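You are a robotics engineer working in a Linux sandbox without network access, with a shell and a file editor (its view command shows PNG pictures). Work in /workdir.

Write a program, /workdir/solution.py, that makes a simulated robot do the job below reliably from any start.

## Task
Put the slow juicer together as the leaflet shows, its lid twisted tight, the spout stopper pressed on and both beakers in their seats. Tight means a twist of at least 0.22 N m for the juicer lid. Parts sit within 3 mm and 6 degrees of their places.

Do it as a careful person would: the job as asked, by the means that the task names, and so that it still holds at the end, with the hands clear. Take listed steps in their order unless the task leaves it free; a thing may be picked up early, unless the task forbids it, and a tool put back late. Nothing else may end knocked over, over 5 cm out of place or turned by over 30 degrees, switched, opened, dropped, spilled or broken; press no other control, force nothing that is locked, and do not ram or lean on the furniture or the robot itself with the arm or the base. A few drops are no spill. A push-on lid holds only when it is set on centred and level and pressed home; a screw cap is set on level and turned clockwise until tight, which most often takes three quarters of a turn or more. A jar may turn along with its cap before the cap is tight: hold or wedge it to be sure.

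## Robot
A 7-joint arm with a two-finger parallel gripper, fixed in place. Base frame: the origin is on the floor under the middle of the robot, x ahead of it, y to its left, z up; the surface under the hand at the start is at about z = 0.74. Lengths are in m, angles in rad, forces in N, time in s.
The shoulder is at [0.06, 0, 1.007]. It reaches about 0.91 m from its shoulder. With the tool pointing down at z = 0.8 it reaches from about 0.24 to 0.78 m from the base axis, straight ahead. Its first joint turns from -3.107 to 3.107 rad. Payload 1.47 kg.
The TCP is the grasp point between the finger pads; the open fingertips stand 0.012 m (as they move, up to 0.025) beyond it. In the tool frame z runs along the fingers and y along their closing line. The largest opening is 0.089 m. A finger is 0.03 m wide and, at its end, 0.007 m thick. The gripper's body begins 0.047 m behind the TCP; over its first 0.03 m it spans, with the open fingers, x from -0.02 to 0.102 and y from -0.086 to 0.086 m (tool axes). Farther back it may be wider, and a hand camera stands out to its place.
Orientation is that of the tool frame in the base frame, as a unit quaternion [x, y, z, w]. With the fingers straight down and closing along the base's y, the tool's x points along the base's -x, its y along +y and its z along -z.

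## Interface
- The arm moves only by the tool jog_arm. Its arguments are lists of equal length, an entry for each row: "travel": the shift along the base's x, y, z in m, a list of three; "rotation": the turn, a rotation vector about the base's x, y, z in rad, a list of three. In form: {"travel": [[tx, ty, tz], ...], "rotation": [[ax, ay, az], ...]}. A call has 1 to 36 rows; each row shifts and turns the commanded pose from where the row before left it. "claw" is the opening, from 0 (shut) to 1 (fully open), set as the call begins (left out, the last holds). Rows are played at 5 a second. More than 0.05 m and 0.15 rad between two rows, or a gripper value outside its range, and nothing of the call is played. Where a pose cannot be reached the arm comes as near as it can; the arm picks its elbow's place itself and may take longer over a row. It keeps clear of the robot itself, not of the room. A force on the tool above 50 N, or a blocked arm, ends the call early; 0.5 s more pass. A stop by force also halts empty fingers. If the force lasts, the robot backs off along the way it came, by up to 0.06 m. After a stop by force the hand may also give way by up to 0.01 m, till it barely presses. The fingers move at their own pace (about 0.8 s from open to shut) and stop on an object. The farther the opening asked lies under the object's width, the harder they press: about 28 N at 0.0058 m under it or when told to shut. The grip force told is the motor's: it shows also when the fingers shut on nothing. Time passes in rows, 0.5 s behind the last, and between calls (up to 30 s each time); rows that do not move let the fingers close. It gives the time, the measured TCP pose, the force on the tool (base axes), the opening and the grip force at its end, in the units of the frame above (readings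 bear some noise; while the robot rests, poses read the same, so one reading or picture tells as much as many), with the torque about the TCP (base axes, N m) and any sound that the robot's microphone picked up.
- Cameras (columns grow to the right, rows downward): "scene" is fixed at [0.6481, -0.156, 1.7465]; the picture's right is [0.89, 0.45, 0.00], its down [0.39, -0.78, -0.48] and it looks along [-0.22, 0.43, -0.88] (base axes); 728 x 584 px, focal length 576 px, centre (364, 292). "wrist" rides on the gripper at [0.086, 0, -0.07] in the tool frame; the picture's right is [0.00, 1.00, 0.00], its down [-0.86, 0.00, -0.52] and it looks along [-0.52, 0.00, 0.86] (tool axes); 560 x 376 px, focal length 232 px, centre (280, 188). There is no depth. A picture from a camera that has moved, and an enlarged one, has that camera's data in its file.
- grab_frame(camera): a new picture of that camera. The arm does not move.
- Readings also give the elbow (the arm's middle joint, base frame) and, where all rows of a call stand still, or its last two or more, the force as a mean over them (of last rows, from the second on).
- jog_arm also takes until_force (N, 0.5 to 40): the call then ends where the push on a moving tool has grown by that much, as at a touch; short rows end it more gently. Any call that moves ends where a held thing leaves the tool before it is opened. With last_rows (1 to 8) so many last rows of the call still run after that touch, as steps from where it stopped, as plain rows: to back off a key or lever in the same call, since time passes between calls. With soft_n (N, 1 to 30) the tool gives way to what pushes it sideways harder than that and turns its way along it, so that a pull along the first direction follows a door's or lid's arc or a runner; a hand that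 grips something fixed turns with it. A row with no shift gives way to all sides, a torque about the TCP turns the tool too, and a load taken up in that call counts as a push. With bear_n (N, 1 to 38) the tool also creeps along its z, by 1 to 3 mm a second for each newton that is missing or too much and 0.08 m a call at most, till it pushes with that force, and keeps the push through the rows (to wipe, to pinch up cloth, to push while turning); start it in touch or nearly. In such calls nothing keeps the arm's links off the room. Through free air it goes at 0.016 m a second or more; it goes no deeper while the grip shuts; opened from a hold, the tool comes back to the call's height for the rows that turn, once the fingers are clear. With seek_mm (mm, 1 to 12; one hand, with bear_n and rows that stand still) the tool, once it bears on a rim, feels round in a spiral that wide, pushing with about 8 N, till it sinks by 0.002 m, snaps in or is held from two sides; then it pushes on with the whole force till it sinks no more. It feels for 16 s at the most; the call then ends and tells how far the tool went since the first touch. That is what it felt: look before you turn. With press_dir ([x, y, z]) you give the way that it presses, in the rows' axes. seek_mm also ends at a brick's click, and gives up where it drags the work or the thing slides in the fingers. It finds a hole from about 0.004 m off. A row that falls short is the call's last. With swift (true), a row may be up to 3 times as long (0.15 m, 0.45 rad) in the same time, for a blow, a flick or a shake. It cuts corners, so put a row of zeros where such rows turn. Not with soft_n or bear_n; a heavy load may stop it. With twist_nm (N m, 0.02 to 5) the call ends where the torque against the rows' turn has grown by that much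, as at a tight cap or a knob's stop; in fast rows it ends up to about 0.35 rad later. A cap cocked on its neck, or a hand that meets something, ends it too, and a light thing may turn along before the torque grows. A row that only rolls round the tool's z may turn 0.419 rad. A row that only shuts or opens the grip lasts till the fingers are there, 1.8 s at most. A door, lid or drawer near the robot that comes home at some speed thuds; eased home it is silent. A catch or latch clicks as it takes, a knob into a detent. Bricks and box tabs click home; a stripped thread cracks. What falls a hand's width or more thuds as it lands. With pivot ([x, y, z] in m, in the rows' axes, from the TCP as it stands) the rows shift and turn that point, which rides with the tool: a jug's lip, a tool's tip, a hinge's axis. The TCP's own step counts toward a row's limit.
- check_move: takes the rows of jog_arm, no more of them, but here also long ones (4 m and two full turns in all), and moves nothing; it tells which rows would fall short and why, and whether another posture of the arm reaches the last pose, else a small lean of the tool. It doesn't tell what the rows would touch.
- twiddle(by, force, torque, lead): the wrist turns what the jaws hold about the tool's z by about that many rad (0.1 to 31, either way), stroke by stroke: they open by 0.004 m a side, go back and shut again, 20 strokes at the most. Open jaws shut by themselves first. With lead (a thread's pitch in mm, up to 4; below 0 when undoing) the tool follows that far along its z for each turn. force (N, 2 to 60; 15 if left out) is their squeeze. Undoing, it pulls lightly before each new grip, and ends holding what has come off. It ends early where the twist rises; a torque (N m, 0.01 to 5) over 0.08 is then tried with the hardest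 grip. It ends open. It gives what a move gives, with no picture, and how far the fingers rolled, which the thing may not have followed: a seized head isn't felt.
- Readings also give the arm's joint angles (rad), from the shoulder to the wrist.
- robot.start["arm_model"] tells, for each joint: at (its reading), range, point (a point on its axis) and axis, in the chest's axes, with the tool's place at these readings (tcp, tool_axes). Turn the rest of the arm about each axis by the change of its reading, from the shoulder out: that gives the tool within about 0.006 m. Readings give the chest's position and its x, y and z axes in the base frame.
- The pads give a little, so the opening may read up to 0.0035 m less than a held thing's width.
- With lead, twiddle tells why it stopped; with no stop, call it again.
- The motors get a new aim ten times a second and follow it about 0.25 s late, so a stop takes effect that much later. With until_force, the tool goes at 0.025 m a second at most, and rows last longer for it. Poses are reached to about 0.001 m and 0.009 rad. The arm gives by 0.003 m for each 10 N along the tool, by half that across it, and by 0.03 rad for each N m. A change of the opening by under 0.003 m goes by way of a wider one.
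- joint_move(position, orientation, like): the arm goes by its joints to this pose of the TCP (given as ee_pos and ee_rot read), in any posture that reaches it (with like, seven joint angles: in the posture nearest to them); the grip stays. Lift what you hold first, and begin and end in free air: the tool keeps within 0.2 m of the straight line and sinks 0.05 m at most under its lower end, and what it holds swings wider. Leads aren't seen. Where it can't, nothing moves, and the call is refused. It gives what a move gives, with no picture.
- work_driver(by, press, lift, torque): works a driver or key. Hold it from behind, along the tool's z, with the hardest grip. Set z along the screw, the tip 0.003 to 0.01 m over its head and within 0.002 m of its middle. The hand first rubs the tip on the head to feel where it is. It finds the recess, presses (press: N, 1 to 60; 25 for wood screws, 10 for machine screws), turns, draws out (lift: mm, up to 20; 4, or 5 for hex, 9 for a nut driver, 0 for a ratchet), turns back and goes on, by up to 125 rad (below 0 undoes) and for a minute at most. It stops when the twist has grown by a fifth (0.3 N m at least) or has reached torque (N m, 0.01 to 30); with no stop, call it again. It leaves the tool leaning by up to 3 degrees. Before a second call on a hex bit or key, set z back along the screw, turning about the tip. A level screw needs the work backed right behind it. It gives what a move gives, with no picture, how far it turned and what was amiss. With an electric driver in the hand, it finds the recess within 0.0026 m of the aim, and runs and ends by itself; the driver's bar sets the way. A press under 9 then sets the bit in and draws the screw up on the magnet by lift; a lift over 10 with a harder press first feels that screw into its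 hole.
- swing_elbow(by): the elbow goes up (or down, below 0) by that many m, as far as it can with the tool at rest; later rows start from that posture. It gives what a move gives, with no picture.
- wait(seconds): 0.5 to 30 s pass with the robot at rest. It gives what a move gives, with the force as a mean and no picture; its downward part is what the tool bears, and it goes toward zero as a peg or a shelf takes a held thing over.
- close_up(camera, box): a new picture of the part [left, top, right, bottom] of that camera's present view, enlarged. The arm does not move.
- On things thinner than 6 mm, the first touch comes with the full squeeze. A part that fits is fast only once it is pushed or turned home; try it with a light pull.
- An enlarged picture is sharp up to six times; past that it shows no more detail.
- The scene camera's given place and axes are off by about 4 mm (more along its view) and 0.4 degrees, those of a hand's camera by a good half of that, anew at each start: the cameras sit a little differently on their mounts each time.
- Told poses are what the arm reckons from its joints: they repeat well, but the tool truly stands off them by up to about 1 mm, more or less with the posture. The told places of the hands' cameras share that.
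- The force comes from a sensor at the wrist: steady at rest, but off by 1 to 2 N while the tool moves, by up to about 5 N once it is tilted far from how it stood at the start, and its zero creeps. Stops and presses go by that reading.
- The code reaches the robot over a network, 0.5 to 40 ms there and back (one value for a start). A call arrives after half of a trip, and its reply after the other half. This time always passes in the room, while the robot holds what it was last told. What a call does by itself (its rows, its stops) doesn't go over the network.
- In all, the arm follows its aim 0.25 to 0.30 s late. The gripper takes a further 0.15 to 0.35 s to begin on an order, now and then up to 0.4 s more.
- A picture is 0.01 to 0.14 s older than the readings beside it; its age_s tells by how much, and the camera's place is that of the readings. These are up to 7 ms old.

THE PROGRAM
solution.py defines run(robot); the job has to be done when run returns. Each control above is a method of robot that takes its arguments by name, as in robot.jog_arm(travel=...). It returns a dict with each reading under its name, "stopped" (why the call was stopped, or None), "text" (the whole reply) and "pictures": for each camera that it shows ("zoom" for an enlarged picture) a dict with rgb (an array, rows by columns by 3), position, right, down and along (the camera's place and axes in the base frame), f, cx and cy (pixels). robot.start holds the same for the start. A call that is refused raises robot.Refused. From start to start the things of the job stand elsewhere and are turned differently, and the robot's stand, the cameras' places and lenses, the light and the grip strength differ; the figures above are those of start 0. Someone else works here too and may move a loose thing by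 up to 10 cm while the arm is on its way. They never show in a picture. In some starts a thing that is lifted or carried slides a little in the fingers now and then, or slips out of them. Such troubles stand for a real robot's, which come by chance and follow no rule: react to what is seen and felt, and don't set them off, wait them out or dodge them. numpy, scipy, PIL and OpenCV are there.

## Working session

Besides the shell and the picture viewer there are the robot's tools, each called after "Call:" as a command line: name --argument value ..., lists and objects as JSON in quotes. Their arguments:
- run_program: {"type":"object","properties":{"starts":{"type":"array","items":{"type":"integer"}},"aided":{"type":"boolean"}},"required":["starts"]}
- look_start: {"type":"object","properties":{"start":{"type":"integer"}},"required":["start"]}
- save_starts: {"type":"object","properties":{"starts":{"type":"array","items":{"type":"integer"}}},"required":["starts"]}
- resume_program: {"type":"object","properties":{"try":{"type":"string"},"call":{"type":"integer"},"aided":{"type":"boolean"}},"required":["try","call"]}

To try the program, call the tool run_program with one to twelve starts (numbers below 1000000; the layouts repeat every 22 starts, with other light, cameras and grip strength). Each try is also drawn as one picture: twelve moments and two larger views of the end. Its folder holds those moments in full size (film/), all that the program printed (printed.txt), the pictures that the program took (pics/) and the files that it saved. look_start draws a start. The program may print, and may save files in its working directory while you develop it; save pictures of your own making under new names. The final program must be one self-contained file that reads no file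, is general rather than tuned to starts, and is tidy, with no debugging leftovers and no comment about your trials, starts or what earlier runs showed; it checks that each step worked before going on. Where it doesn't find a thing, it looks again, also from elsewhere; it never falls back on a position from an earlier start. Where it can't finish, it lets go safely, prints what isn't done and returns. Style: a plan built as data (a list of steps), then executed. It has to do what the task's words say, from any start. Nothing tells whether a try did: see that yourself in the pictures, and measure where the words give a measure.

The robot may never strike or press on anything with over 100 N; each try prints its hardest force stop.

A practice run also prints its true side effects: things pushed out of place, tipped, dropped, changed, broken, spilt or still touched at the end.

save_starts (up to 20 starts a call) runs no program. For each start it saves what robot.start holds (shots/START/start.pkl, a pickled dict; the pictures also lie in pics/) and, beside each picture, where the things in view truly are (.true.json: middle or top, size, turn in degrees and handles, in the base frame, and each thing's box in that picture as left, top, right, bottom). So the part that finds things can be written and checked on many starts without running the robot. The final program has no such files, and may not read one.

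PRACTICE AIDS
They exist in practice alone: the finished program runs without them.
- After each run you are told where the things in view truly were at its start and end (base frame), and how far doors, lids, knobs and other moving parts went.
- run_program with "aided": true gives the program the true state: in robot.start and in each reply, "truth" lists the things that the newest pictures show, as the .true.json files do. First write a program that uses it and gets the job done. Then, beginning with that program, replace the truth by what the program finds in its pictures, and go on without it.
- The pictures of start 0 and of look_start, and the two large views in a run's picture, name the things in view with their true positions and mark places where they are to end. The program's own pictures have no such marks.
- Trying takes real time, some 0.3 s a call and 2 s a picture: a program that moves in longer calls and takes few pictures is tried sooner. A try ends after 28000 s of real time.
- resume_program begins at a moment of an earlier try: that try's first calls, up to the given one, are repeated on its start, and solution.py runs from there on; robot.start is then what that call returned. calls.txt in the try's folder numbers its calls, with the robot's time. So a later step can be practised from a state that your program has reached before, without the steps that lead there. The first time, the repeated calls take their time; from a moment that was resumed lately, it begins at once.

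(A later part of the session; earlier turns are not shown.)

```bash
cd /workdir; cat dev/bench.py dev/hunt.py dev/ways.py
```

```text
# ---------------------------------------------------------------- what is known of the table

ON_TABLE = np.array([10 * MM, 10 * MM, 0.5 * MM, 0, 0, 0.1])
ON_CARRIER = np.array([3 * MM, 3 * MM, 1 * MM, 0.003, 0.003, 0.02])
ROUGHLY = np.array([20 * MM, 20 * MM, 4 * MM, 0, 0, 0.2])
ANYHOW = np.array([10 * MM, 10 * MM, 10 * MM, 0.01, 0.01, 0.1])
ANY_WAY_UP = np.array([10 * MM, 10 * MM, 10 * MM, 0.3, 0.3, 0.3])
IN_SEAT = np.array([0.6 * MM, 0.6 * MM, 3 * MM, 0.02, 0.02, 0.05])
NEAR_SEAT = np.array([5 * MM, 5 * MM, 5 * MM, 0.1, 0.1, 0.1])
SLID = np.array([0.2 * MM, 0.3 * MM, 3 * MM, 0.003, 0.004, 0.01])
SWUNG = np.array([0.7 * MM, 0.5 * MM, 3 * MM, 0.03, 0.03, 0.02])


class Bench:
    """The poses of the things, which of them is seated on which, which have to be looked for and which fell."""

    def __init__(self):
        self.poses = {}
        self.carriers = {}
        self.lost = set(PARTS) - {"stand"}
        self.fallen = set()
        self.tried = []
        self.edge = None

    def riders(self, name):
        return [n for rider, carrier in self.carriers.items() if carrier == name for n in (rider, *self.riders(rider))]

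    def move(self, name, T):
        """Gives a thing a new pose; what is seated on it goes along."""
        for rider in self.riders(name):
            self.poses[rider] = T @ inverse(self.poses[name]) @ self.poses[rider]
        self.poses[name] = T

    def found(self, name, T):
        self.move(name, T)
        self.lost.discard(name)
        self.fallen.discard(name)
        if PARTS[name].rest and "stand" not in self.poses:
            self.poses["stand"] = shifted(T, -PARTS[name].rest * MM * UP)

    def fell(self, name, T):
        """Notes that a thing lies somewhere near T, any way up."""
        self.poses[name] = T
        self.lost.add(name)
        self.fallen.add(name)

    def middle(self, name):
        return apply(self.poses[name], PARTS[name].shape.middle)

    def seat(self, step):
        carrier = self.poses[step.carrier]
        return upright(apply(carrier, np.array([step.seat[0], 0, step.seat[1]]) * MM), yaw_of(carrier))

    def home(self, name):
        """The seat of a part, if what carries it is in place."""
        step = next(step for step in PLAN if step.part == name)
        return self.seat(step) if step.carrier in ("base", *self.carriers) else None

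    def things(self, *without):
        return [(PARTS[name].shape, T) for name, T in self.poses.items() if name not in {*without, *self.lost}]

    def top(self):
        """The height of the juicer as far as it is built."""
        return max(self.poses[n][2, 3] + PARTS[n].shape.height for n in ["base", *self.carriers])

    def rooms(self, points, radii, *without):
        """The room between these balls and each thing near them; less of it is needed over the table."""
        rooms = [0.05 if "table" in without else 2 * (points[:, 2] - radii - TABLE).min()]
        low, high = points.min(0) - 0.1, points.max(0) + 0.1
        for shape, T in self.things(*without):
            middle = apply(T, shape.middle)
            if np.linalg.norm(middle - np.clip(middle, low, high)) < shape.radius:
                local = apply(inverse(T), points)
                near = np.all(np.abs(local - shape.middle) < shape.half + radii[:, None] + 0.04, 1)
                if near.any():
                    rooms.append((shape.distance(local[near]) - radii[near]).min())
        return np.array(rooms)

    def fit(self, views, name, T, sigmas, spans=np.zeros(6), frame=None):
        """Where the views show a thing near T, and the share of its edges that they show there."""
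        part = PARTS[name]
        if frame is None:
            frame = T if standing(T) else pose(apply(T, part.shape.middle))
            sigmas, spans = (np.r_[v[:5], v[5] * (part.turns < 24 or not standing(T))] for v in (sigmas, spans))
        for view in views:
            view.blinds = self.things(name)
        kept = refine(views, part.shape, T, frame, sigmas)
        starts, step = search(views, part.shape, T, frame, spans) if np.any(spans) else ((), 0)
        others = [refine(views, part.shape, start, frame, sigmas, (2 * step, 1.2 * MM, 0.7 * MM)) for start in starts]
        return max([kept, *others], key=lambda fit: fit[1] + 0.02 * (fit is kept))

# ---------------------------------------------------------------- looking for things by their colour

# Brightness, red over green and blue over green (logarithms) beside the table's own, and how much each varies.
COLOURS = {
    "table": ((0, 0, 0), (0.17, 0.028, 0.022)),
    "floor": ((-0.05, 0.33, -0.35), (0.25, 0.06, 0.07)),
    "teal": ((-0.33, 0, -0.09), (0.2, 0.045, 0.04)),
    "black": ((-1.1, 0.06, -0.03), (0.35, 0.09, 0.08)),
    "green": ((-0.4, -0.26, -0.6), (0.4, 0.12, 0.22)),
    "yellow": ((-0.1, 0.27, -0.95), (0.4, 0.1, 0.35)),
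    "red": ((-0.35, 0.9, -0.08), (0.4, 0.25, 0.1)),
    "orange": ((-0.15, 0.7, -0.65), (0.3, 0.15, 0.2)),
    "brown": ((-0.6, 0.46, -0.35), (0.3, 0.1, 0.1)),
    "cream": ((0.25, 0.18, -0.25), (0.35, 0.05, 0.07)),
    "paper": ((0.2, 0.16, -0.16), (0.35, 0.04, 0.04)),
}
MERIT = itemgetter(0)
COMPASS = np.array(arc(1, 0, 337.5, 15))


@lru_cache(1)
def colour_maps(view):
    """For each colour, how well every pixel agrees with it. The table is the bluest large surface in view."""
    logs = np.log(cv2.GaussianBlur(view.rgb, (0, 0), 0.7) + 6)
    marks = np.dstack([logs.mean(2), logs[..., 0] - logs[..., 1], logs[..., 2] - logs[..., 1]])
    blueness = cv2.blur(marks[..., 2] - marks[..., 1], (5, 5))
    blue = np.float32(blueness > np.percentile(blueness, 92) - 0.08)[..., None]
    marks -= np.median(marks[blue[..., 0] > 0], 0)
    marks -= cv2.blur(marks * blue, (121, 121)) / (cv2.blur(blue, (121, 121))[..., None] + 0.02)
    agree = {name: (1 + np.sum(((marks - np.float32(mean)) / np.float32(spread)) ** 2, 2) / 6) ** -4
             for name, (mean, spread) in COLOURS.items()}
    maps = {name: np.float32(a / (a + agree["floor"] + agree["table"] * (name != "table") + 0.03)) for name, a in agree.items()}
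    paper = cv2.blur(maps["paper"], (15, 15))
    ink = (cv2.blur(marks[..., 0], (7, 7)) - marks[..., 0] > 0.05) & (maps["table"] < 0.2)
    maps["print"] = np.minimum(cv2.blur(np.float32(ink), (15, 15)) / 0.08, 1) * (paper > 0.5)
    return maps


def table_edge(view):
    """The corners of the table top, as far as the view shows it."""
    blue = cv2.morphologyEx(np.uint8(colour_maps(view)["table"] > 0.6), cv2.MORPH_OPEN, np.ones((9, 9)))
    outline = max(cv2.findContours(blue, cv2.RETR_EXTERNAL, cv2.CHAIN_APPROX_SIMPLE)[0], key=cv2.contourArea)
    pixels = cv2.convexHull(outline)[:, 0]
    rays = np.c_[(pixels - view.centre) / view.f, np.ones(len(pixels))] @ view.camera[:3, :3].T
    return np.float32(view.eye + rays * (TABLE - view.eye[2]) / rays[:, 2:])[:, :2].copy()


def unexplained(view, bench, name):
    """The colour maps without the hand and the known things that share a colour with this one."""
    maps, known = dict(colour_maps(view)), np.zeros(view.rgb.shape[:2], np.uint8)
    alike = [(PARTS[other].shape, T) for other, T in bench.poses.items()
             if other != name and other not in bench.lost and set(PARTS[other].colours) & set(PARTS[name].colours)]
    for shape, T in alike + view.hand:
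        for solid in shape.solids:
            points = apply(T, solid.surface(5 * MM))
            points = points[(points - view.eye) @ view.camera[:3, 2] > 0.03]
            if len(points) > 2:
                cv2.fillConvexPoly(known, cv2.convexHull(np.int32(view.project(points))), 1)
    for colour in PARTS[name].colours:
        maps[colour] = np.where(cv2.dilate(known, np.ones((3, 3))), np.minimum(maps[colour], 0.2), maps[colour])
    return maps


def likeness(view, maps, part, poses, margin, aloft):
    """How well the colours in and round the part's outline agree with the view, at each of these poses."""
    def pixels(points):
        return view.project(points @ poses[:, :3, :3].transpose(0, 2, 1) + poses[:, None, :3, 3])

    step = part.shape.radius / 4
    outline = pixels(part.shape.surface(step))
    extent = outline @ COMPASS.T
    round_it = np.take_along_axis(outline, extent.argmax(1)[..., None], 1)
    round_it = round_it + COMPASS * (2 + margin * view.scale(poses[:, :3, 3]))[:, None, None]
    inside = np.prod([np.mean(sample(maps[colour], patch) * view.contains(patch), 1) for colour, patch in
                      ((colour, pixels(solid.surface(step))) for colour, solid in zip(part.colours, part.shape.solids))], 0)
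    alike = np.max([sample(maps[colour], round_it) for colour in part.colours], 0).mean(1)
    on_table = np.minimum(0.2 + aloft + 2 * sample(maps["table"], round_it).mean(1), 1)
    return inside ** (1 / len(part.colours)) * (1 - alike) * on_table


def scores_of(view, maps, part, poses, margin, aloft=False):
    return np.concatenate([likeness(view, maps, part, chunk, margin, aloft)
                           for chunk in np.array_split(poses, len(poses) // 2000 + 1)])


def candidates(view, bench, name):
    """The poses on the table for which the view's colours speak most."""
    part, fallen = PARTS[name], name in bench.fallen
    maps = unexplained(view, bench, name) if fallen else colour_maps(view)
    step = max(3 * MM, part.shape.radius / (6 if fallen else 9))
    x, y = np.meshgrid(np.arange(-0.3, 1.0, step), np.arange(-0.3, 1.0, step))
    feet = np.c_[x.ravel(), y.ravel(), np.full(x.size, TABLE + (not fallen) * part.rest * MM)]
    middles = feet + part.shape.middle[2] * UP
    pixels = view.project(middles).reshape(*x.shape, 2)
    size = int(part.shape.radius * view.f / (view.eye[2] - TABLE)) + 3
    keep = (view.contains(pixels) & (sample(cv2.blur(maps[part.colours[0]], (size, size)), pixels) > 0.1)
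            & (sample(cv2.blur(maps["table"], (4 * size, 4 * size)), pixels) > (0.1 if size > 30 else 0.25))).ravel()
    for shape, T in view.hand + bench.things("stand", *bench.riders(name)):
        local = apply(inverse(T), middles[keep])
        keep[keep] = (shape.distance(local) > 0) & ~shape.hides(local, apply(inverse(T), view.eye), 0)
    attitudes = []
    for tilt in part.tilts if fallen else [0]:
        turns = 1 if tilt % 180 else part.turns
        yaws = np.arange(0, 2 * np.pi / turns, max(1.5 * step, 8 * MM) / part.shape.radius) if turns < 24 else [0]
        attitudes += [upright((0, 0, 0), yaw) @ part.shape.lying(tilt) for yaw in yaws]
    poses = np.tile(attitudes, (keep.sum(), 1, 1))
    poses[:, :3, 3] += np.repeat(feet[keep], len(attitudes), 0)
    if name == "leaflet":
        poses = poses[np.sum(poses[:, :2, 1] * unit(poses[:, :2, 3]), 1) > 0.7]
    if not len(poses):
        return []
    scores = scores_of(view, maps, part, poses, step)
    marks = poses[:, :2, 3] + poses[:, :2, :3] @ (part.shape.half if name == "leaflet" else part.shape.middle)
    remote = np.linalg.norm(marks - bench.middle(name)[:2], axis=1) if fallen and name in bench.poses else 0
    best = peaks(marks, scores - 0.5 * remote, min(part.shape.radius, 0.07), 12 if name == "leaflet" else 3)
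    return [poses[i] for i in best if scores[i] > (0.3 if fallen else 0.42)]


def outlines(views, bench, name, middle, spread):
    """Poses near a point, any way up, whose outlines agree best with the colours in the views, if they agree at all."""
    part, dice = PARTS[name], np.random.default_rng(0)
    shape, maps = part.shape, [unexplained(view, bench, name) for view in views]
    skin = shape.surface(shape.radius / 5) - shape.middle
    R = Rotation.random(12000, random_state=0).as_matrix()
    centres = middle + spread * dice.uniform(-1, 1, (len(R), 3))
    for noise, kept in ((0.25, 150), (0.12, 80), (0.06, 40), (0, 5)):
        centres[:, 2] = np.maximum(centres[:, 2], TABLE - (R[:, 2] @ skin.T).min(1))
        poses = np.tile(np.eye(4), (len(R), 1, 1))
        poses[:, :3, :3], poses[:, :3, 3] = R, centres - R @ shape.middle
        scores = np.mean([scores_of(view, m, part, poses, 3 * MM, aloft=True) for view, m in zip(views, maps)], 0)
        marks = np.c_[centres / shape.radius, R[:, :, 2], R[:, :, 0] * (part.turns < 24)]
        best = peaks(marks, scores, 0.35, kept)
        again = np.repeat(best, 4000 // kept)
        R = turn(noise * dice.normal(size=(len(again), 3))) @ R[again]
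        centres = centres[again] + 0.6 * noise * shape.radius * dice.normal(size=(len(again), 3))
    return [poses[i] for i in best if scores[i] > 0.25]


def laid_down(shape, T, tilt):
    """T with its axis brought to this tilt and its lowest point on the table."""
    hinge = unit(np.cross(UP, T[:3, 2] + 1e-6))
    T = nudged(T, np.r_[0, 0, 0, hinge * (tilt - lean_of(T))], pose(apply(T, shape.middle)))
    return shifted(T, (TABLE - shape.heights(T)[0]) * UP)


def any_pose(views, bench, name, middle, spread, hint):
    """The pose near a point, any way up, that the views speak for most, and the share of its edges that they show."""
    part, shape = PARTS[name], PARTS[name].shape
    over_end = nudged(np.eye(4), np.r_[0, 0, 0, np.pi, 0, 0], pose(shape.middle))

    def resting(T):
        return min(np.radians(part.tilts), key=lambda tilt: abs(tilt - lean_of(T)))

    def improved(T, spans):
        frame = pose(apply(T, shape.middle)) if spans[5] else T @ pose(shape.middle)
        T, _ = bench.fit(views, name, T, ANY_WAY_UP, spans, frame)
        share = np.mean([refine([view], shape, T, T, ON_CARRIER / 2)[1] for view in views])
        return (share - 0.15) * sum(len(view.trace(shape, T)[0]) for view in views), share, T

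    fits, freely = [], np.array([5 * MM, 5 * MM, 5 * MM, 0.12, 0.12, 0])
    for T in (guess @ way for guess in outlines(views, bench, name, middle, spread) for way in (np.eye(4), over_end)):
        fits.append(improved(T, freely))
        if shape.heights(T)[0] < TABLE + 0.01:
            fits.append(improved(laid_down(shape, T, resting(T)), np.array([7 * MM, 7 * MM, 3 * MM, 0, 0, 0.2])))
    if hint is not None:
        fits += [improved(shifted(hint, rise * UP), 2.5 * freely) for rise in (0, 0.02, 0.04)]
    if not fits:
        return None, 0
    _, share, T = max(*fits, improved(max(fits, key=MERIT)[2], freely), key=MERIT)
    if part.reversible and T[:3, 2] @ (UP + 0.5 * unit(SHOULDER - T[:3, 3]) * [1, 1, 0]) < 0:
        T = T @ over_end
    if not standing(T) and (part.turns == 24 or abs(T[2, 1]) < 0.15):
        T = T @ upright((0, 0, 0), np.arctan2(-T[2, 1], -T[2, 0]))
    if shape.heights(T)[0] < TABLE + 3.5 * MM:
        T = laid_down(shape, T, resting(T) if abs(resting(T) - lean_of(T)) < 0.06 else lean_of(T))
    return T, share

# ---------------------------------------------------------------- grasps and ways

CEILING = TABLE + 0.125
LIFT = 45 * MM
GENTLE = np.radians([0, 8, 16, 24, 32, 40])
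STEEP = np.radians([40, -40, 48, -48, 32, -32, 56, -56, 24, -24, 64, -64, 0])

# pose: the tool in the part's frame. away: the way out of the grasp, in the tool's frame.
# swing: how far the part may turn between the pads.
Grasp = namedtuple("Grasp", "pose away width opening depth swing cost")


def grasps(grip, steep=False):
    """The ways to take a part, with the hand tilted about its closing line; below zero the camera changes sides."""
    width, depth = grip.width * MM, (grip.end - grip.tip) / np.cos(np.radians(grip.slope)) * MM
    for tilt, azimuth, side in product(STEEP if steep else GENTLE, grip.azimuths, (1, -1) if grip.radius else (1,)):
        wall = upright((0, 0, 0), np.radians(azimuth)) @ pose(
            [0, side * grip.radius * MM, grip.tip * MM], turn([-side * np.radians(grip.slope), 0, 0]))
        R, half = turn([0, -abs(tilt), 0]) @ DOWN, PAD_HALF_WIDTH * np.cos(tilt)
        back = max(np.clip(0.3 * depth / max(np.tan(abs(tilt)), 1e-3), 6 * MM, half), 2 * half - grip.past * MM)
        tcp = [-back, 0, 0] + PAD_HALF_WIDTH * R[:, 0] - fingertip(width - 2 * MM) * R[:, 2]
        tool = wall @ pose(tcp, R) @ (HALF_TURN if tilt < 0 else np.eye(4))
        if back * np.tan(abs(tilt)) < depth - 1 * MM or grip.past < 2:
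            yield Grasp(tool, -UP if steep and not grip.radius else wall[:3, 2] @ tool[:3, :3], width,
                        min(width + 2 * grip.spare * MM, FULL_GAP), depth, 0.8 if steep else 0.15 * bool(grip.radius),
                        2 + ((abs(tilt) - 0.75) / 0.2) ** 2 if steep else (tilt / 0.25) ** 2)


def backed(tool, grasp, margin):
    """The tool's pose once it has drawn back from the grasp, this far beyond the part."""
    return tool @ pose((grasp.depth + margin) * grasp.away)


def righting_grasps(name):
    return [grasp for grip in PARTS[name].righting for grasp in grasps(grip, steep=True)]


def strain(tool):
    """What it costs the arm to stand at this pose; endless where it cannot."""
    arm = posture(tool)
    if not (0.21 < arm.stretch < 0.636 and abs(arm.swivel) < 1.8 and 0.28 < arm.bend < 2.6 and abs(arm.roll) < 2.6):
        return np.inf
    return ((max(arm.stretch - 0.60, 0) / 0.03) ** 2 + (max(0.27 - arm.stretch, 0) / 0.05) ** 2
            + 0.1 * arm.roll ** 2 + 0.5 * arm.swivel ** 4)


def crowding(rooms, wanted):
    """What these rooms cost; the first one is that over the table, which the fingers may come close to."""
    return np.inf if rooms.min() < 1.0 * MM else float(np.sum((3 * np.maximum(1 - rooms[1:] / wanted, 0) ** 2) ** 2))


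def turnings(name, T):
    """The poses in which the part looks the same as at T."""
    turns = PARTS[name].turns
    return [T @ upright((0, 0, 0), 2 * np.pi * k / turns) for k in range(turns)]


def best_pose(bench, name, grasp, poses, rise, limit=np.inf):
    """The one of these poses of the part at which the hand can work best with this grasp, after its cost."""
    options = []
    for k, T in enumerate(poses):
        tool = T @ grasp.pose
        if hand(grasp.opening).heights(tool)[0] > TABLE:
            again = sum(n == name and apart(tool, old) < 8 * MM and angle_between(tool, old) < 0.3 for n, old in bench.tried)
            options.append((max(strain(tool), strain(shifted(tool, rise * UP))) + 4 * again, k, T))
    best = limit, None
    for cost, _, T in sorted(options):
        if cost >= best[0]:
            break
        points, radii = body(T @ grasp.pose, grasp.opening, 5 * MM)
        away = grasp.depth * (T @ grasp.pose)[:3, :3] @ grasp.away
        shifts = [k * away for k in (0, 0.5, 1)] + [k * rise * UP for k in (0.33, 0.67, 1)]
        cost += crowding(bench.rooms(np.concatenate([points + s for s in shifts]), np.tile(radii, 6), name), 0.02)
        if cost < best[0]:
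            best = cost, T
    return best if best[1] is not None else (np.inf, None)


def best_grasp(bench, name, choices, goals=()):
    """The grasp that serves best where the part lies and at the goals (pose, rise), and the part's pose for it."""
    best = np.inf, None, None
    for grasp in choices:
        cost = grasp.cost
        for T, rise in (*goals, (bench.poses[name], LIFT)):
            if cost < best[0]:
                more, turned = best_pose(bench, name, grasp, turnings(name, T), rise, best[0] - cost)
                cost += more
        if cost < best[0]:
            best = cost, grasp, turned
    return best[1:]


def setting(name, grasp):
    """The handiest way in which a part in this grasp can be set down: its rank and the part's pose over the origin."""
    part = PARTS[name]
    for rank, tilt in enumerate(part.tilts):
        for T in turnings(name, part.shape.lying(tilt)):
            tool = T @ grasp.pose
            clear = hand(grasp.width).heights(tool)[0] > 0.5 * MM and hand(grasp.opening).heights(tool)[0] > 0.5 * MM
            if clear and tool[2, 2] < -0.3 and (not tilt or abs(tool[2, 1]) < 0.13):
                return rank, T
    return np.inf, None


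def best_move(bench, name):
    """The grasp with which a part can be taken up and set down in the handiest way, and the part's pose for it."""
    choices = [*grasps(PARTS[name].grip), *righting_grasps(name)]
    return best_grasp(bench, name, [g._replace(cost=g.cost + 30 * setting(name, g)[0]) for g in choices])


def best_spot(bench, name, grasp):
    """A free place of the table at which the held part can be set down, and be taken up again if it has to lie."""
    shape, (rank, attitude) = PARTS[name].shape, setting(name, grasp)
    if attitude is None:
        raise Trouble(f"the {name} cannot be set down in this grasp")
    skin = apply(attitude, shape.surface(6 * MM))
    follow_up = [] if standing(attitude) else [*grasps(PARTS[name].grip), *righting_grasps(name)]
    follow_up = [g for g in follow_up if setting(name, g)[0] < max(rank, 1) and g.cost < 3]
    spots = []
    for angle, distance in product(np.arange(-0.3, 1.9, 0.05), np.arange(0.40, 0.72, 0.025)):
        foot = from_polar(angle, distance, TABLE)[:3, 3]
        inside = cv2.pointPolygonTest(bench.edge, tuple(foot[:2]), True) - 0.04
        room = min(inside, *(s.distance(apply(inverse(T), foot + np.outer([0.005, 0.05, 0.1], UP))).min()
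                             for s, T in bench.things(name))) - np.linalg.norm(skin[:, :2], axis=1).min()
        if room > 6 * MM:
            spots.append((abs(distance - 0.54) / 4 - min(room, 0.12), foot))
    best = np.inf, None
    for order, (_, foot) in enumerate(sorted(spots, key=itemgetter(0))[:60]):
        if 0.3 * order + 3 > best[0]:
            break
        for place in (upright(foot, yaw) for yaw in np.arange(0, 2 * np.pi, np.pi / 8)):
            T = place @ attitude
            cost = 0.3 * order + best_pose(bench, name, grasp, [T], LIFT, best[0])[0]
            if cost < best[0]:
                cost += crowding(bench.rooms(apply(place, skin), np.full(len(skin), 5 * MM), name, "table"), 0.02)
            if cost < best[0] and follow_up:
                cost += min(20, *(best_pose(bench, name, g, turnings(name, T), LIFT, 20)[0] for g in follow_up))
            if cost < best[0]:
                best = cost, T
    if best[1] is None:
        raise Trouble(f"there is no free place for the {name}")
    return best[1]


def best_stroke(bench, name):
    """The grasp, the part's pose at the start and the angle of the longest clockwise turn that the arm can give."""
    middle = bench.poses[name][:3, 3]
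    starts = [upright(middle, bearing(middle) + angle) for angle in np.arange(2.4, -2.5, -0.2)]
    for grasp in grasps(PARTS[name].grip):
        free = [T for T in starts if np.isfinite(strain(backed(T @ grasp.pose, grasp, 15 * MM)))]
        if len(free) > 6:
            return grasp, free[0], 0.2 * (len(free) - 1)
    raise Trouble(f"the arm cannot turn the {name} where it stands")


def viewpoints(bench, target, distance):
    """Tool poses from which the hand's camera looks at a point from three sides."""
    for roll in (-2.0, 0, 2.0):
        for lean, farther in product((0, 0.25, 0.5, 0.75, -0.25), (0, 0.06)):
            tool = from_polar(bearing(target), 0, 0, lean_y=-lean, roll=roll)
            tool = shifted(tool, target - apply(tool @ CAMERA_MOUNT, (distance + farther) * UP))
            if np.isfinite(strain(tool)) and bench.rooms(*body(tool, FULL_GAP, 12 * MM)).min() > 0.025:
                yield tool
                break


def best_way(bench, start, goal, gap, load, floor):
    """Tool poses from start to goal that keep clear of everything; load is (name, its pose in the tool) or None."""
    carried = apply(load[1], PARTS[load[0]].shape.surface(10 * MM)) if load else np.zeros((0, 3))
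    lowest = min(apply(T, np.r_[hand(gap).surface(12 * MM), carried])[:, 2].min() - T[2, 3] for T in (start, goal))
    level = max(start[2, 3], goal[2, 3], floor - lowest)
    ways = []
    for rise, distance in product((0, 0.04, 0.08, 0.13, 0.19), (np.inf, 0.58, 0.48, 0.38)):
        way = sweep([polar(T) for T in (start, within_reach(start, level + rise, distance),
                                        within_reach(goal, level + rise, distance), goal)])
        ways.append((0.1 * len(way) + 5 * rise, len(ways), way))
    best = np.inf, None
    for cost, _, way in sorted(ways):
        if cost >= best[0]:
            break
        for tool in way[:-1]:
            points, radii = body(tool, gap, 12 * MM)
            rooms = bench.rooms(np.r_[points, apply(tool, carried)], np.r_[radii, np.zeros(len(carried))],
                                *(load[:1] if load else ()))
            price = crowding(rooms, 0.04) + (0 if reachable(tool) else 100) + 10 * (rooms[0] < 0.03)
            cost += min(price, 200) if apart(start, tool) < 0.03 else price
            if cost >= best[0]:
                break
        else:
            best = cost, way
    if best[1] is None:
        raise Trouble("there is no free way for the arm")
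    return best[1]


def nearest_turn(name, T, like):
    """T turned about its axis, as far as the part's symmetry allows, to come nearest to another pose."""
    turns, angle = PARTS[name].turns, yaw_of(inverse(T) @ like)
    if turns < 24:
        angle = np.round(angle * turns / (2 * np.pi)) * 2 * np.pi / turns
    return T @ upright((0, 0, 0), angle)
```

```bash
cd /workdir; cat dev/job.py
```

```text
# ---------------------------------------------------------------- the job

# Bearing and distance of the places on the table that the hand's camera looks down on in a search.
LOOKOUTS = [(0.75, 0.6), (0.3, 0.56), (1.2, 0.56), (0.75, 0.44), (-0.1, 0.65), (1.6, 0.65), (0.5, 0.68), (1.0, 0.68)]
FAIR = 0.75
ATTEMPTS = 6
TWIST = 0.38


class Job:
    def __init__(self, robot):
        self.arm = Arm(robot)
        self.bench = Bench()
        self.held = self.grasp = self.in_hand = None
        self.way_out = None

    # ---- moving

    def travel(self, goal, floor=CEILING, **how):
        load = (self.held, self.in_hand) if self.held else None
        gap = max(self.arm.gap, how.get("claw", 0) * FULL_GAP)
        if self.arm.follow(best_way(self.bench, self.arm.aim, goal, gap, load, floor), **how):
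            raise Trouble("something is in the way")

    def hover(self, tool, height, **how):
        """Goes over this pose, with the lowest point of the hand and its load at this height."""
        points = hand(0).surface(12 * MM)
        if self.held:
            points = np.r_[points, apply(self.in_hand, PARTS[self.held].shape.surface(10 * MM))]
        self.travel(within_reach(tool, tool[2, 3] + height - apply(tool, points)[:, 2].min()), **how)

    def overlook(self, angle, distance):
        self.travel(from_polar(angle, np.clip(distance - 0.1, 0.34, 0.58), TABLE + 0.42, lean_y=-0.54), TABLE + 0.2)

    # ---- seeing

    def look_at(self, *names, margin=0.0):
        if self.held:
            self.bench.poses[self.held] = self.arm.tool @ self.in_hand
        return self.picture([(name, self.bench.poses[name]) for name in names], margin)

    def picture(self, things, margin):
        points = np.concatenate([apply(T, PARTS[name].shape.surface(8 * MM)) for name, T in things])
        view = self.arm.look(np.concatenate([points + margin * np.r_[way, 0] for way in COMPASS[::4]]))
        if self.held:
            self.bench.poses[self.held] = view.tool @ self.in_hand
        return view

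    def sightings(self, wide, name, closer=True):
        """Poses at which a wide view's colours suggest a standing thing, each after how well its edges bear that out."""
        part = PARTS[name]
        shift = max(15 * MM, part.shape.radius / 4.5)
        spans = np.array([shift, shift, 0, 0, 0, 0.25 if part.turns == 1 else 0.4])
        for guess in candidates(wide, self.bench, name):
            view = self.picture([(name, guess)], shift) if closer else wide
            T, share = max((self.bench.fit([view], name, guess @ upright((0, 0, 0), angle), ROUGHLY, spans)
                            for angle in (np.arange(4) * np.pi / 4 if part.turns == 2 else [0])), key=itemgetter(1))
            if name == "base" and name in self.bench.poses and abs(yaw_of(inverse(T) @ self.bench.poses[name])) > np.pi / 2:
                T = T @ HALF_TURN
            yield share / part.seen, upright(np.r_[T[:2, 3], guess[2, 3]], yaw_of(T))

    def examinations(self, wide, name, visited):
        """The like for a part that may lie any way up, on the table or on the juicer; no place is visited twice."""
        shape, home = PARTS[name].shape, self.bench.home(name)
        places = [(apply(guess, shape.middle), 0.02, None) for guess in candidates(wide, self.bench, name)]
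        if home is not None:
            places.append((apply(home, shape.middle) + 0.025 * UP, 0.05, home))
        for middle, spread, hint in places:
            for _ in range(2):
                if any(np.linalg.norm(middle - old) < 6 * MM for old in visited):
                    break
                visited.append(middle)
                views = []
                for tool in viewpoints(self.bench, middle, 0.19 + shape.radius):
                    self.travel(tool, claw=1.0)
                    views.append(self.arm.look(middle + (shape.radius + spread + 0.02) * np.r_[np.eye(3), -np.eye(3)]))
                T, share = any_pose(views, self.bench, name, middle, spread, hint) if len(views) > 1 else (None, 0)
                if T is not None:
                    yield share / (0.8 * PARTS[name].seen), T
                    middle, spread = apply(T, shape.middle), 0.02

    def find(self, *names):
        """Searches for the lost ones of these things, first near where they were last, then lying any way up."""
        def lost():
            return sorted((name for name in names if name in self.bench.lost), key=self.bench.fallen.__contains__)

        last = [self.bench.middle(name) for name in lost() if name in self.bench.poses]
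        best, visited = {name: (FAIR, None) for name in names}, {name: [] for name in names}
        for _ in range(2):
            for lookout in [(bearing(p), span(p)) for p in last] + LOOKOUTS:
                if not lost():
                    return
                self.overlook(*lookout)
                wide = self.arm.look()
                for name in lost():
                    fallen = name in self.bench.fallen
                    for merit, T in self.examinations(wide, name, visited[name]) if fallen else self.sightings(wide, name):
                        best[name] = max(best[name], (merit, T), key=MERIT)
                        if merit >= 1:
                            self.bench.found(name, T)
                            break
            for name in lost():
                if PARTS[name].grip and name not in self.bench.fallen:
                    self.bench.fallen.add(name)
                    best[name] = FAIR, None
                elif best[name][1] is None:
                    raise Trouble(f"the {name} is nowhere to be seen")
                else:
                    self.bench.found(name, best[name][1])

    def track(self, view, name, shift):
        """Updates a loose thing from a view; gives how far it stands from where it was thought to be."""
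        old, points = self.bench.poses[name], PARTS[name].shape.surface(8 * MM)
        T, share = self.bench.fit([view], name, old, ON_TABLE, np.array([shift, shift, 0, 0, 0, 0.2]))
        if share < 0.85 * PARTS[name].seen:
            self.bench.lost.add(name)
            if not standing(old) or old[2, 3] > TABLE + 8 * MM:
                self.bench.fallen.add(name)
            self.find(name)
            return np.inf
        self.bench.move(name, T)
        return np.linalg.norm(apply(T, points) - apply(old, points), axis=1).max()

    def check_hold(self, view):
        """Measures how the part sits in the fingers: it slides downward, and in some grasps it swings."""
        part, closing = PARTS[self.held], view.tool[:3, 1]
        level = unit(np.cross(UP, closing))
        frame = pose(apply(view.tool, [0, 0, fingertip(self.arm.gap) - self.grasp.depth / 2]),
                     np.c_[level, closing, np.cross(level, closing)])
        ways = [(SLID, np.array([0, 0, 12 * MM, 0, 0, 0])),
                (SWUNG, np.array([2 * MM, 0, 12 * MM, 0, max(self.grasp.swing, 0.15), 0.15 * bool(part.grip.radius)]))]
        for sigmas, spans in ways[bool(self.grasp.swing):]:
            T, share = self.bench.fit([view], self.held, view.tool @ self.in_hand, sigmas, spans, frame)
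            if share >= 0.7 * part.seen:
                self.in_hand, self.bench.poses[self.held] = inverse(view.tool) @ T, T
                return True
        return False

    def check_seat(self, step):
        """Tells whether the part is seen in its seat, in doubt from two sides, and notes where it is seen."""
        name, part = step.part, PARTS[step.part]
        home = self.bench.poses[name] = nearest_turn(name, self.bench.seat(step), self.bench.poses[name])
        views = []
        for sigmas, shift in ((IN_SEAT, 0), (NEAR_SEAT, 4 * MM)):
            if views:
                roll = polar(self.arm.aim)[5]
                self.hover(from_polar(bearing(home[:3, 3]), span(home[:3, 3]), TABLE, roll=roll - np.copysign(1.8, roll)),
                           max(self.bench.top(), home[2, 3] + part.shape.height) + 0.03)
            views.append(self.look_at(name, step.carrier))
            T, share = self.bench.fit(views, name, home, sigmas, np.array([shift, shift, 6 * MM + shift, 0, 0, 0]))
            off = np.linalg.norm(apply(T, part.shape.middle) - apply(home, part.shape.middle))
            self.note("seated", (inverse(home) @ T)[:3, 3], f"lean {np.degrees(lean_of(T)):.1f} share {share:.2f}")
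            if share >= 0.8 * part.seen and off < 2 * MM + shift / 4 and angle_between(home, T) < 0.08:
                self.bench.poses[name] = upright(np.r_[T[:2, 3], home[2, 3]], yaw_of(T))
                return True
        self.bench.poses[name] = T
        if share < 0.8 * part.seen:
            self.bench.fell(name, home)
        return False

    # ---- handling

    def holds(self):
        return bool(self.held) and -4.5 * MM < self.arm.gap - self.grasp.width < 2.5 * MM and self.arm.gap > 1 * MM

    def take_hold(self, name, grasp, T):
        """Goes down round the part from just over it and shuts the fingers."""
        self.way_out = self.arm.aim
        self.arm.line(backed(T @ grasp.pose, grasp, 6 * MM))
        if self.arm.line(T @ grasp.pose, 4 * MM, until_force=5):
            raise Trouble(f"the fingers met something on their way round the {name}")
        self.arm.claw(0)
        self.held, self.grasp, self.in_hand = name, grasp, inverse(self.arm.tool) @ T
        self.in_hand[1, 3] = inverse(grasp.pose)[1, 3]
        if not self.holds():
            raise Trouble(f"the fingers did not close on the {name}")

    def let_go(self):
        self.bench.poses[self.held] = self.arm.tool @ self.in_hand
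        self.held = self.way_out = None
        self.arm.claw(self.grasp.opening)
        self.arm.line(backed(self.arm.aim, self.grasp, 15 * MM), 0.01)

    def pick(self, name, grasp, T, rise):
        """Looks at the part twice on the way to it and lifts it; tells whether it stayed where it had been seen."""
        low, high = PARTS[name].shape.heights(T)
        self.bench.tried.append((name, T @ grasp.pose))
        self.hover(T @ grasp.pose, max(CEILING, high + 0.025), claw=grasp.opening / FULL_GAP)
        if self.track(self.look_at(name, margin=0.02), name, 12 * MM) > 15 * MM:
            return False
        T = nearest_turn(name, self.bench.poses[name], T)
        self.travel(backed(T @ grasp.pose, grasp, 15 * MM), TABLE)
        if self.track(self.look_at(name, margin=0.005), name, 4 * MM) > 5 * MM:
            return False
        self.take_hold(name, grasp, nearest_turn(name, self.bench.poses[name], T))
        self.way_out = None
        self.arm.line(shifted(self.arm.aim, max(LIFT, rise * (low > TABLE + 8 * MM)) * UP), 0.012)
        if not self.holds():
            raise Trouble(f"the {name} slipped out of the fingers")
        return True

    def fetch(self, step):
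        """Picks a part up so that it can go to its seat; where no grasp serves for both, it is righted or moved first."""
        name, part, rise = step.part, PARTS[step.part], step.entry * MM + 5 * MM
        for _ in range(ATTEMPTS):
            self.find(name)
            choices = grasps(part.grip) if standing(self.bench.poses[name]) else righting_grasps(name) if part.rest else []
            grasp, T = best_grasp(self.bench, name, choices, [(self.bench.seat(step), rise)])
            if grasp is not None:
                if self.pick(name, grasp, T, rise):
                    return
                continue
            grasp, T = best_move(self.bench, name)
            if grasp is None:
                raise Trouble(f"there is no way to grasp the {name}")
            if self.pick(name, grasp, T, rise):
                self.put_aside()
        raise Trouble(f"the {name} could not be picked up for its seat")

    def put_aside(self):
        """Sets the held part down on a free spot of the table, as upright as the grasp allows."""
        name = self.held
        for _ in range(3):
            before = self.in_hand
            spot = best_spot(self.bench, name, self.grasp._replace(pose=inverse(before)))
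            self.hover(spot @ inverse(before), CEILING)
            seen = self.check_hold(self.look_at(name, margin=0.03 * self.grasp.swing))
            if angle_between(before, self.in_hand) < 0.15:
                break
        self.travel(shifted(spot, 18 * MM * UP) @ inverse(self.in_hand), TABLE)
        self.lower(spot, 4)
        self.let_go()
        self.bench.poses[name] = spot
        if not (seen and standing(spot)):
            self.bench.fell(name, spot)

    def bring(self, step):
        """Brings the held part just over its seat; gives the pose that it has at home."""
        name, rise = step.part, step.entry * MM + 5 * MM
        for _ in range(ATTEMPTS):
            _, home = best_pose(self.bench, name, self.grasp._replace(pose=inverse(self.in_hand)),
                                turnings(name, self.bench.seat(step)), rise)
            if home is None:
                raise Trouble(f"the {name} cannot be brought to its seat in this grasp")
            self.hover(home @ inverse(self.in_hand), self.bench.top() + 0.025)
            view = self.look_at(name, "base")
            if not self.check_hold(view):
                raise Trouble(f"the {name} does not sit in the fingers as it should")
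            if self.track(view, "base", 8 * MM) > 10 * MM:
                continue
            home = nearest_turn(name, self.bench.seat(step), home)
            self.travel(shifted(home, rise * UP) @ inverse(self.in_hand), TABLE, until_force=8)
            view = self.look_at(name, step.carrier)
            self.check_hold(view)
            T, share = self.bench.fit([view], step.carrier, self.bench.poses[step.carrier], ON_CARRIER,
                                      np.array([2 * MM, 2 * MM, 0, 0, 0, 0.05]))
            if share >= 0.7 * PARTS[step.carrier].seen:
                self.bench.move(step.carrier, T)
                home = nearest_turn(name, self.bench.seat(step), home)
                self.arm.settle(shifted(home, rise * UP) @ inverse(self.in_hand))
                self.way_out = self.arm.aim
                return home
        raise Trouble(f"the seat of the {name} does not stay where it was seen")

    def height_over(self, home):
        return (self.arm.tool @ self.in_hand)[2, 3] - home[2, 3]

    def lower(self, home, force):
        goal = shifted(self.arm.aim, -(self.height_over(home) + 8 * MM) * UP)
        return self.arm.line(goal, 2.5 * MM, until_force=force)

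    def wiggle(self):
        """Feels for the seat in a small spiral, bearing down lightly."""
        start, share = self.arm.aim, np.linspace(0, 1, 29)[1:]
        radii, angles = 1.8 * MM * np.sin(np.pi * share ** 1.5), 7 * np.pi * share
        rows = [shifted(start, [r * np.cos(a), r * np.sin(a), 0]) for r, a in zip(radii, angles)]
        self.arm.follow(rows + [start] * 4, bear_n=3, press_dir=[0, 0, -1])

    def insert(self, step, home):
        """Lowers the held part until it is borne at the height of its seat."""
        self.bench.tried.append((step.part, home @ inverse(self.in_hand)))
        for slack in (2 * MM, 2 * MM, 5 * MM):
            touched = self.lower(home, 4)
            self.note("lowered", self.height_over(home))
            if abs(self.height_over(home)) > 2 * MM:
                self.check_hold(self.look_at(step.part))
            if touched and self.height_over(home) <= slack:
                return
            if touched:
                self.wiggle()
        raise Trouble(f"the {step.part} does not go into its seat")

    def leave(self, step):
        self.let_go()
        if not self.check_seat(step):
            raise Trouble(f"the {step.part} is not seen in its seat")
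        self.bench.carriers[step.part] = step.carrier

    def recover(self):
        """After trouble: backs out, sets down what is held, and counts the step's part as lost if it fell."""
        if self.held and not self.holds():
            self.bench.fell(self.held, self.arm.tool @ self.in_hand)
            self.held = None
            self.arm.claw(self.grasp.opening)
        if self.held in self.bench.carriers:
            self.let_go()
        if self.way_out is not None:
            way_out, self.way_out = self.way_out, None
            self.arm.line(way_out, 6 * MM)
        if self.held:
            self.put_aside()

    # ---- the steps

    def spot(self, step):
        """Finds a tall thing with the scene camera, so that the arm can keep clear of it from the first move on."""
        name, overview = step.part, self.arm.overview()
        self.bench.edge = table_edge(overview)
        merit, T = max(self.sightings(overview, name, closer=False), key=MERIT, default=(0, None))
        if merit < FAIR:
            return self.find(name)
        self.bench.found(name, T)
        self.overlook(bearing(T[:3, 3]), 0.6)
        T, share = self.bench.fit([self.arm.look()], name, T, ON_TABLE, np.array([0.025, 0.025, 0, 0, 0, 0.06]))
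        if share >= PARTS[name].seen:
            self.bench.move(name, T)

    def measure(self, step):
        """Finds the camera's true place on its mount, and which way round the base stands, from four views of it."""
        name, views, poses = step.part, [], []
        self.find(name)
        T = self.bench.poses[name]
        for roll, height in ((-2.2, 0.20), (-0.75, 0.18), (0.75, 0.24), (2.2, 0.18)):
            self.hover(from_polar(bearing(T[:3, 3]), span(T[:3, 3]), TABLE, roll=roll), TABLE + height, claw=1.0)
            views.append(self.look_at(name, margin=0.01))
            place, share = self.bench.fit(views[-1:], name, T, ANYHOW, np.array([0.01, 0.01, 0.008, 0, 0, 0.04]))
            poses.append(place)
            if share < PARTS[name].seen:
                self.bench.lost.add(name)
                raise Trouble(f"the {name} is no longer where it was seen")
        misfit, correction, T = min((calibrate(views, PARTS[name].shape, [place @ way for place in poses], T @ way)
                                     for way in (np.eye(4), HALF_TURN)), key=itemgetter(0))
        self.note("calibrated", misfit, correction[:3, 3])
        if misfit > 0.4 * MM:
            self.bench.lost.add(name)
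            raise Trouble(f"the views of the {name} do not agree")
        self.arm.correction = correction
        self.bench.move(name, T)

    def survey(self, _):
        self.find(*PARTS)

    def set_in(self, step):
        self.find("base")
        self.fetch(step)
        self.insert(step, self.bring(step))
        self.leave(step)

    def press_on(self, step):
        """A harder push than needed would lever the bowl up, so the force grows only until the snap is heard."""
        self.find("base")
        self.fetch(step)
        home = self.bring(step)
        self.arm.heard = ""
        for force in (4, 6, 9, 13):
            self.lower(home, force)
            self.note("pressed", self.height_over(home), self.arm.heard.strip())
            if "snap" in self.arm.heard.split("pop")[-1]:
                break
            self.wiggle()
        else:
            raise Trouble(f"the {step.part} does not snap on")
        self.leave(step)
        if "snap" not in self.arm.heard.split("pop")[-1]:
            del self.bench.carriers[step.part]
            raise Trouble(f"the {step.part} came loose again")

    def tighten(self, step):
        """Turns the part clockwise, stroke by stroke, until the twist is reached with the part down in its seat."""
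        for _ in range(12):
            grasp, T, angle = best_stroke(self.bench, step.part)
            self.travel(backed(T @ grasp.pose, grasp, 15 * MM), TABLE, claw=grasp.opening / FULL_GAP)
            idle = self.arm.twist
            self.take_hold(step.part, grasp, T)
            tight = False
            for share in np.diff(np.linspace(0, angle, int(angle / 0.8) + 2)):
                axis = upright((self.arm.aim @ self.in_hand)[:3, 3])
                rows = [nudged(self.arm.aim, np.r_[0, 0, 0, 0, 0, -a], axis) for a in np.linspace(0, share, 15)[1:]]
                tight = self.arm.follow(rows, bear_n=6, press_dir=[0, 0, -1],
                                        twist_nm=float(np.clip(TWIST - (self.arm.twist - idle), 0.08, TWIST)))
                self.note("twist", tight, self.height_over(self.bench.seat(step)), self.arm.twist - idle)
                if tight:
                    break
            self.let_go()
            if tight:
                if not self.check_seat(step):
                    raise Trouble(f"the {step.part} binds before it is down")
                return
        raise Trouble(f"the {step.part} does not get tight")

    def stand_clear(self, _):
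        if self.held:
            self.arm.line(shifted(self.arm.aim, -(self.arm.aim[2, 3] - TABLE) * UP), 5 * MM, until_force=4)
            self.let_go()
        self.overlook(*LOOKOUTS[0])


def carry_out(job, step, errors):
    """Does a step, taking it up again after trouble; tells whether it got done."""
    for attempt in range(ATTEMPTS):
        try:
            if step is not PLAN[-1] or attempt < 2:
                job.recover()
            getattr(job, step.action.replace(" ", "_"))(step)
            return True
        except errors as trouble:
            print(f"{step.action} {step.part}: {trouble}")
    return False


def run(robot):
    job, errors = Job(robot), (Trouble, robot.Refused)
    for done, step in enumerate(PLAN):
        if not carry_out(job, step, errors):
            carry_out(job, PLAN[-1], errors)
            print("Not done:", "; ".join(f"{s.action} {s.part}" for s in PLAN[done:-1]))
            return
    print("The juicer is put together.")
```

```bash
cd /workdir; cat dev/spy.py dev/aid.py dev/drop.py lg.sh c.sh sub.py
```

```text
import pickle, time, os, traceback
np.set_printoptions(precision=2, suppress=True, linewidth=200)
T0 = time.time(); LAST = {'n': 0, 'truth': {}, 'fit': 0}
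LOG = open('log.txt', 'w')
def log(*a): print(*a, file=LOG, flush=True)
_print = print
def print(*a, **k):
    _print(*a, **k)
    if 'file' not in k: _print(*a, file=LOG, flush=True)
class Spy:
    def __init__(s, r): s.r = r; s.start = r.start; s.Refused = r.Refused
    def __getattr__(s, k):
        f = getattr(s.r, k)
        def g(**a):
            r = f(**a); LAST['n'] += 1
            if r.get('pictures') and 'truth' in r: LAST['truth'] = _truth(r)
            if k not in ('wait', 'close_up', 'grab_frame', 'check_move'):
                o = ' '.join(f'{x}={a[x]:.2f}' if isinstance(a[x], float) else f'{x}={a[x]}' for x in a if x not in ('travel', 'rotation', 'orientation', 'like', 'position'))
                extra = [l for l in r['text'].split('\n') if not l.startswith(('t:', 'ee_', 'wrist_f', 'moment', 'finger_', 'joint', 'elbow', 'stopped', 'heard', 'chest', 'mean force')) and l.strip()]
                log(f"  #{LAST['n']} {k[:5]} t={r['t']} n={len(a.get('travel', []))} {o}", (np.array(r['ee_pos']) * 1e3).round(1).tolist(), 'F', r['wrist_force'], 'M', r['moment'], 'gap', round(r['finger_gap'] * 1e3, 1), r['finger_force'], 'q37', r['joint angles'][2], r['joint angles'][6], ('HEARD ' + str(r['heard'])) if r.get('heard') else '', 'STOP ' + r['stopped'][11:60] if r['stopped'] else '', ('XTRA ' + ' | '.join(extra)[:200]) if extra else '')
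            return r
        return g
def _note(self, *a): log('   ', *[x * 1e3 if isinstance(x, np.ndarray) and abs(x).max() < 1.0 else round(x * 1e3, 2) if isinstance(x, float) else x for x in a])
Job.note = _note
_fit = Bench.fit
def _spyfit(self, views, name, T, sigmas, spans=np.zeros(6), frame=None):
    t = time.time(); T2, share = _fit(self, views, name, T, sigmas, spans, frame); LAST['fit'] += 1
    fr = T if frame is None else frame; d = inverse(fr) @ T2 @ inverse(T) @ fr
    e = LAST['truth'].get(name); tr = ''
    f1 = lambda a: '[' + ' '.join(f'{x:.1f}' for x in a) + ']'
    if e: tr = f"err {f1((apply(T2, PARTS[name].shape.middle + ([0, 0, -0.002] if name == 'base' else 0)) - e['centre']) * 1e3)} tilt {e['tilt']}/{np.degrees(lean_of(T2)):.1f}" + (f" yaw {e['yaw']}/{np.degrees(yaw_of(T2)):.1f}" if PARTS[name].turns < 24 else '')
    log(f"  fit{LAST['fit']} {name} {share:.2f} d", f1(d[:3, 3] * 1e3), f1(np.degrees(rotvec(d[:3, :3]))), 'at', f1((T2[:3, 3] - TABLE * UP) * 1e3), f'{time.time()-t:.1f}s', tr)
    v = views[-1]
    im = np.ascontiguousarray(np.clip(255 * (v.rgb / np.percentile(v.rgb, 99.5)) ** 0.7, 0, 255).astype(np.uint8)[..., ::-1])
    p, _ = v.trace(PARTS[name].shape, T2)
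    for u in v.project(apply(T2, p)): cv2.circle(im, (int(u[0] * 16), int(u[1] * 16)), 12, (255, 0, 255), -1, cv2.LINE_AA, 4)
    cv2.putText(im, f"{LAST['fit']} {name} {share:.2f}", (4, 16), 0, 0.5, (0, 255, 255), 1)
    cv2.imwrite(f"fit{LAST['fit']:03d}.jpg", im, [cv2.IMWRITE_JPEG_QUALITY, 88])
    pickle.dump(dict(views=[dict(rgb=v.rgb.astype(np.uint8), told=v.told, camera=v.camera, f=v.f, centre=v.centre, gap=LAST.get('gap')) for v in views], name=name, T=T, T2=T2, share=share, sigmas=sigmas, spans=spans, frame=frame, poses=dict(self.poses), truth=LAST['truth']), open(f"fit{LAST['fit']:03d}.pkl", 'wb'))
    return T2, share
Bench.fit = _spyfit
_look = Arm.look
def _spylook(self, points=None):
    v = _look(self, points); LAST['gap'] = self.gap
    if points is None: pickle.dump(dict(views=[dict(rgb=v.rgb.astype(np.uint8), told=v.told, camera=v.camera, f=v.f, centre=v.centre, gap=self.gap)], truth=LAST['truth']), open(f"wide{LAST['n']:03d}.pkl", 'wb')); log(f"  wide{LAST['n']:03d}")
    return v
Arm.look = _spylook
def _pack(v): return dict(rgb=v.rgb.astype(np.uint8), told=v.told, camera=v.camera, f=v.f, centre=v.centre, gap=LAST.get('gap'))
_any = any_pose
def any_pose(views, bench, name, middle, spread, hint):
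    t = time.time(); Bench.fit = _fit
    try: T, share = _any(views, bench, name, middle, spread, hint)
    finally: Bench.fit = _spyfit
    LAST['fit'] += 1; e = LAST['truth'].get(name); tr = ''
    if T is None: log(f"  any{LAST['fit']:03d} {name} nothing at", (middle * 1e3).round()); pickle.dump(dict(views=[_pack(v) for v in views], name=name, middle=middle, spread=spread, hint=hint, T2=np.eye(4), share=share, bench=bench.__dict__, truth=LAST['truth']), open(f"any{LAST['fit']:03d}.pkl", 'wb')); return T, share
    if e: tr = f"err {((apply(T, PARTS[name].shape.middle) - e['centre']) * 1e3).round(1)} true tilt {e['tilt']}"
    log(f"  any{LAST['fit']:03d} {name} {share:.2f} at {((apply(T, PARTS[name].shape.middle) - TABLE * UP) * 1e3).round()} tilt {np.degrees(lean_of(T)):.1f} {time.time() - t:.0f}s {tr}")
    pickle.dump(dict(views=[_pack(v) for v in views], name=name, middle=middle, spread=spread, hint=hint, T2=T, share=share, bench=bench.__dict__, truth=LAST['truth']), open(f"any{LAST['fit']:03d}.pkl", 'wb'))
    return T, share

TRUE = {'juicer base':'base','juice beaker':'juice beaker','pulp beaker':'pulp beaker','juice sieve':'sieve','juicer bowl':'bowl','pulp gate':'gate','sealing ring':'ring','wiper cage':'cage','strainer basket':'basket','juicer auger':'auger','feed hopper':'hopper','food pusher':'pusher','spout stopper':'stopper','juicer lid':'lid','small drying stand':'stand','slow juicer leaflet':'leaflet'}
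def _truth(reply):
    t = reply.get('truth') or []
    t = t['things'] if isinstance(t, dict) else t
    return {TRUE[e['name']]: e for e in t if e['name'] in TRUE}
_carry = carry_out
def carry_out(job, step, errors):
    k = PLAN.index(step)
    if RESUME and 'done' not in LAST:
        st = pickle.load(open(RESUME, 'rb'))
        if k < st['step']: return True
        LAST['done'] = 1; LAST['n'] += st['n']; job.arm.correction = st['corr']; job.bench.__dict__.update(st['bench'])
    if k > LASTSTEP: return True
    log('==', k, step.action, step.part, 'call', LAST['n'], job.arm.reading['t'], round(time.time()-T0))
    pickle.dump(dict(step=k, n=LAST['n'], corr=job.arm.correction, bench=job.bench.__dict__), open(f'state{k}.pkl', 'wb'))
    return _carry(job, step, errors)
_run = run
def run(robot):
    robot = Spy(robot)
    if RESUME:
        robot.start = {**robot.wait(seconds=0.5), 'pictures': robot.grab_frame(camera='wrist')['pictures']}
    try: _run(robot)
    except Exception: traceback.print_exc(file=__import__('sys').stdout)
    print('real', round(time.time()-T0))

# practice harness: lets parts fall on purpose so that the recovery can be tested
_fetch = Job.fetch
def _dropfetch(self, step):
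    _fetch(self, step)
    if step.part not in DROPS: return
    mode = DROPS.pop(step.part); rng = LAST['rng']; name = step.part
    if mode == 'table':
        spot = best_spot(self.bench, name, self.grasp._replace(pose=inverse(self.in_hand)))
        tool = within_reach(spot @ inverse(self.in_hand), TABLE + 0.3, 0.6); self.travel(tool)
        for _ in range(30):
            a = rng.uniform(0, 6.28); t2 = nudged(tool, np.r_[0, 0, 0, np.cos(a), np.sin(a), 0] * rng.uniform(0.4, 0.9), pose(tool[:3, 3]))
            if np.isfinite(strain(t2)): break
        self.hover(t2, TABLE + 0.12)
    else:
        _, home = best_pose(self.bench, name, self.grasp._replace(pose=inverse(self.in_hand)), turnings(name, self.bench.seat(step)), step.entry * MM)
        a = rng.uniform(0, 6.28)
        self.hover(shifted(home, np.r_[np.cos(a), np.sin(a), 0] * rng.uniform(0.003, 0.04)) @ inverse(self.in_hand), self.bench.top() + 0.025)
    self.arm.claw(self.grasp.opening + 0.004); log('DROPPED', name, mode)
    self.grasp = self.grasp._replace(width=0.2)
    raise Trouble('dropped on purpose')
Job.fetch = _dropfetch
_run2 = run
def run(robot):
    rng = LAST['rng'] = np.random.default_rng([SEED, int(np.asarray(robot.start['pictures']['scene']['rgb'], int).sum())])
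    names = [s.part for s in PLAN if s.action in ('set in', 'press on')]
    DROPS.update({n: 'table' if rng.random() < SHARE else 'juicer' for n in rng.choice(ONLY or names, COUNT, replace=False)})
    log('DROPS', {str(k): v for k, v in DROPS.items()})
    _run2(robot)
DROPS = {}
#!/bin/bash
# lg.sh run_start (e.g. 15_7) [from-pattern] [count] [width]: compact log
f=/workdir/runs/$(printf %03d ${1%_*})_start${1#*_}/log.txt
if [ -n "$2" ]; then grep -A${3:-30} -m1 -- "$2" $f | cut -c1-${4:-210}; else grep -E "^[^ ]|fit|STOP|XTRA|HEARD|^    |wide" $f | cut -c1-150; fi
#!/bin/bash
# filter: compact log lines
grep -vE "^  wide|^--" | sed -E 's/jog_a //; s/ M \[[^]]*\]//; s/q37 [-0-9.]+ [-0-9.]+//; s/the force on the tool changed.*/touch/; s/ [0-9.]+s err/ err/; s/press_dir=\[0, 0, -1\] //; s/,//g; s/ +/ /g' | cut -c1-${1:-140}
def sub(f,a,b):
    f='/workdir/dev/'+f; s=open(f).read(); assert s.count(a)==1,(f,a,s.count(a)); open(f,'w').write(s.replace(a,b))
def between(f,a,b,new):
    f='/workdir/dev/'+f; s=open(f).read(); i=s.index(a); j=s.index(b,i+1) if b else len(s); open(f,'w').write(s[:i]+new+s[j:])
```

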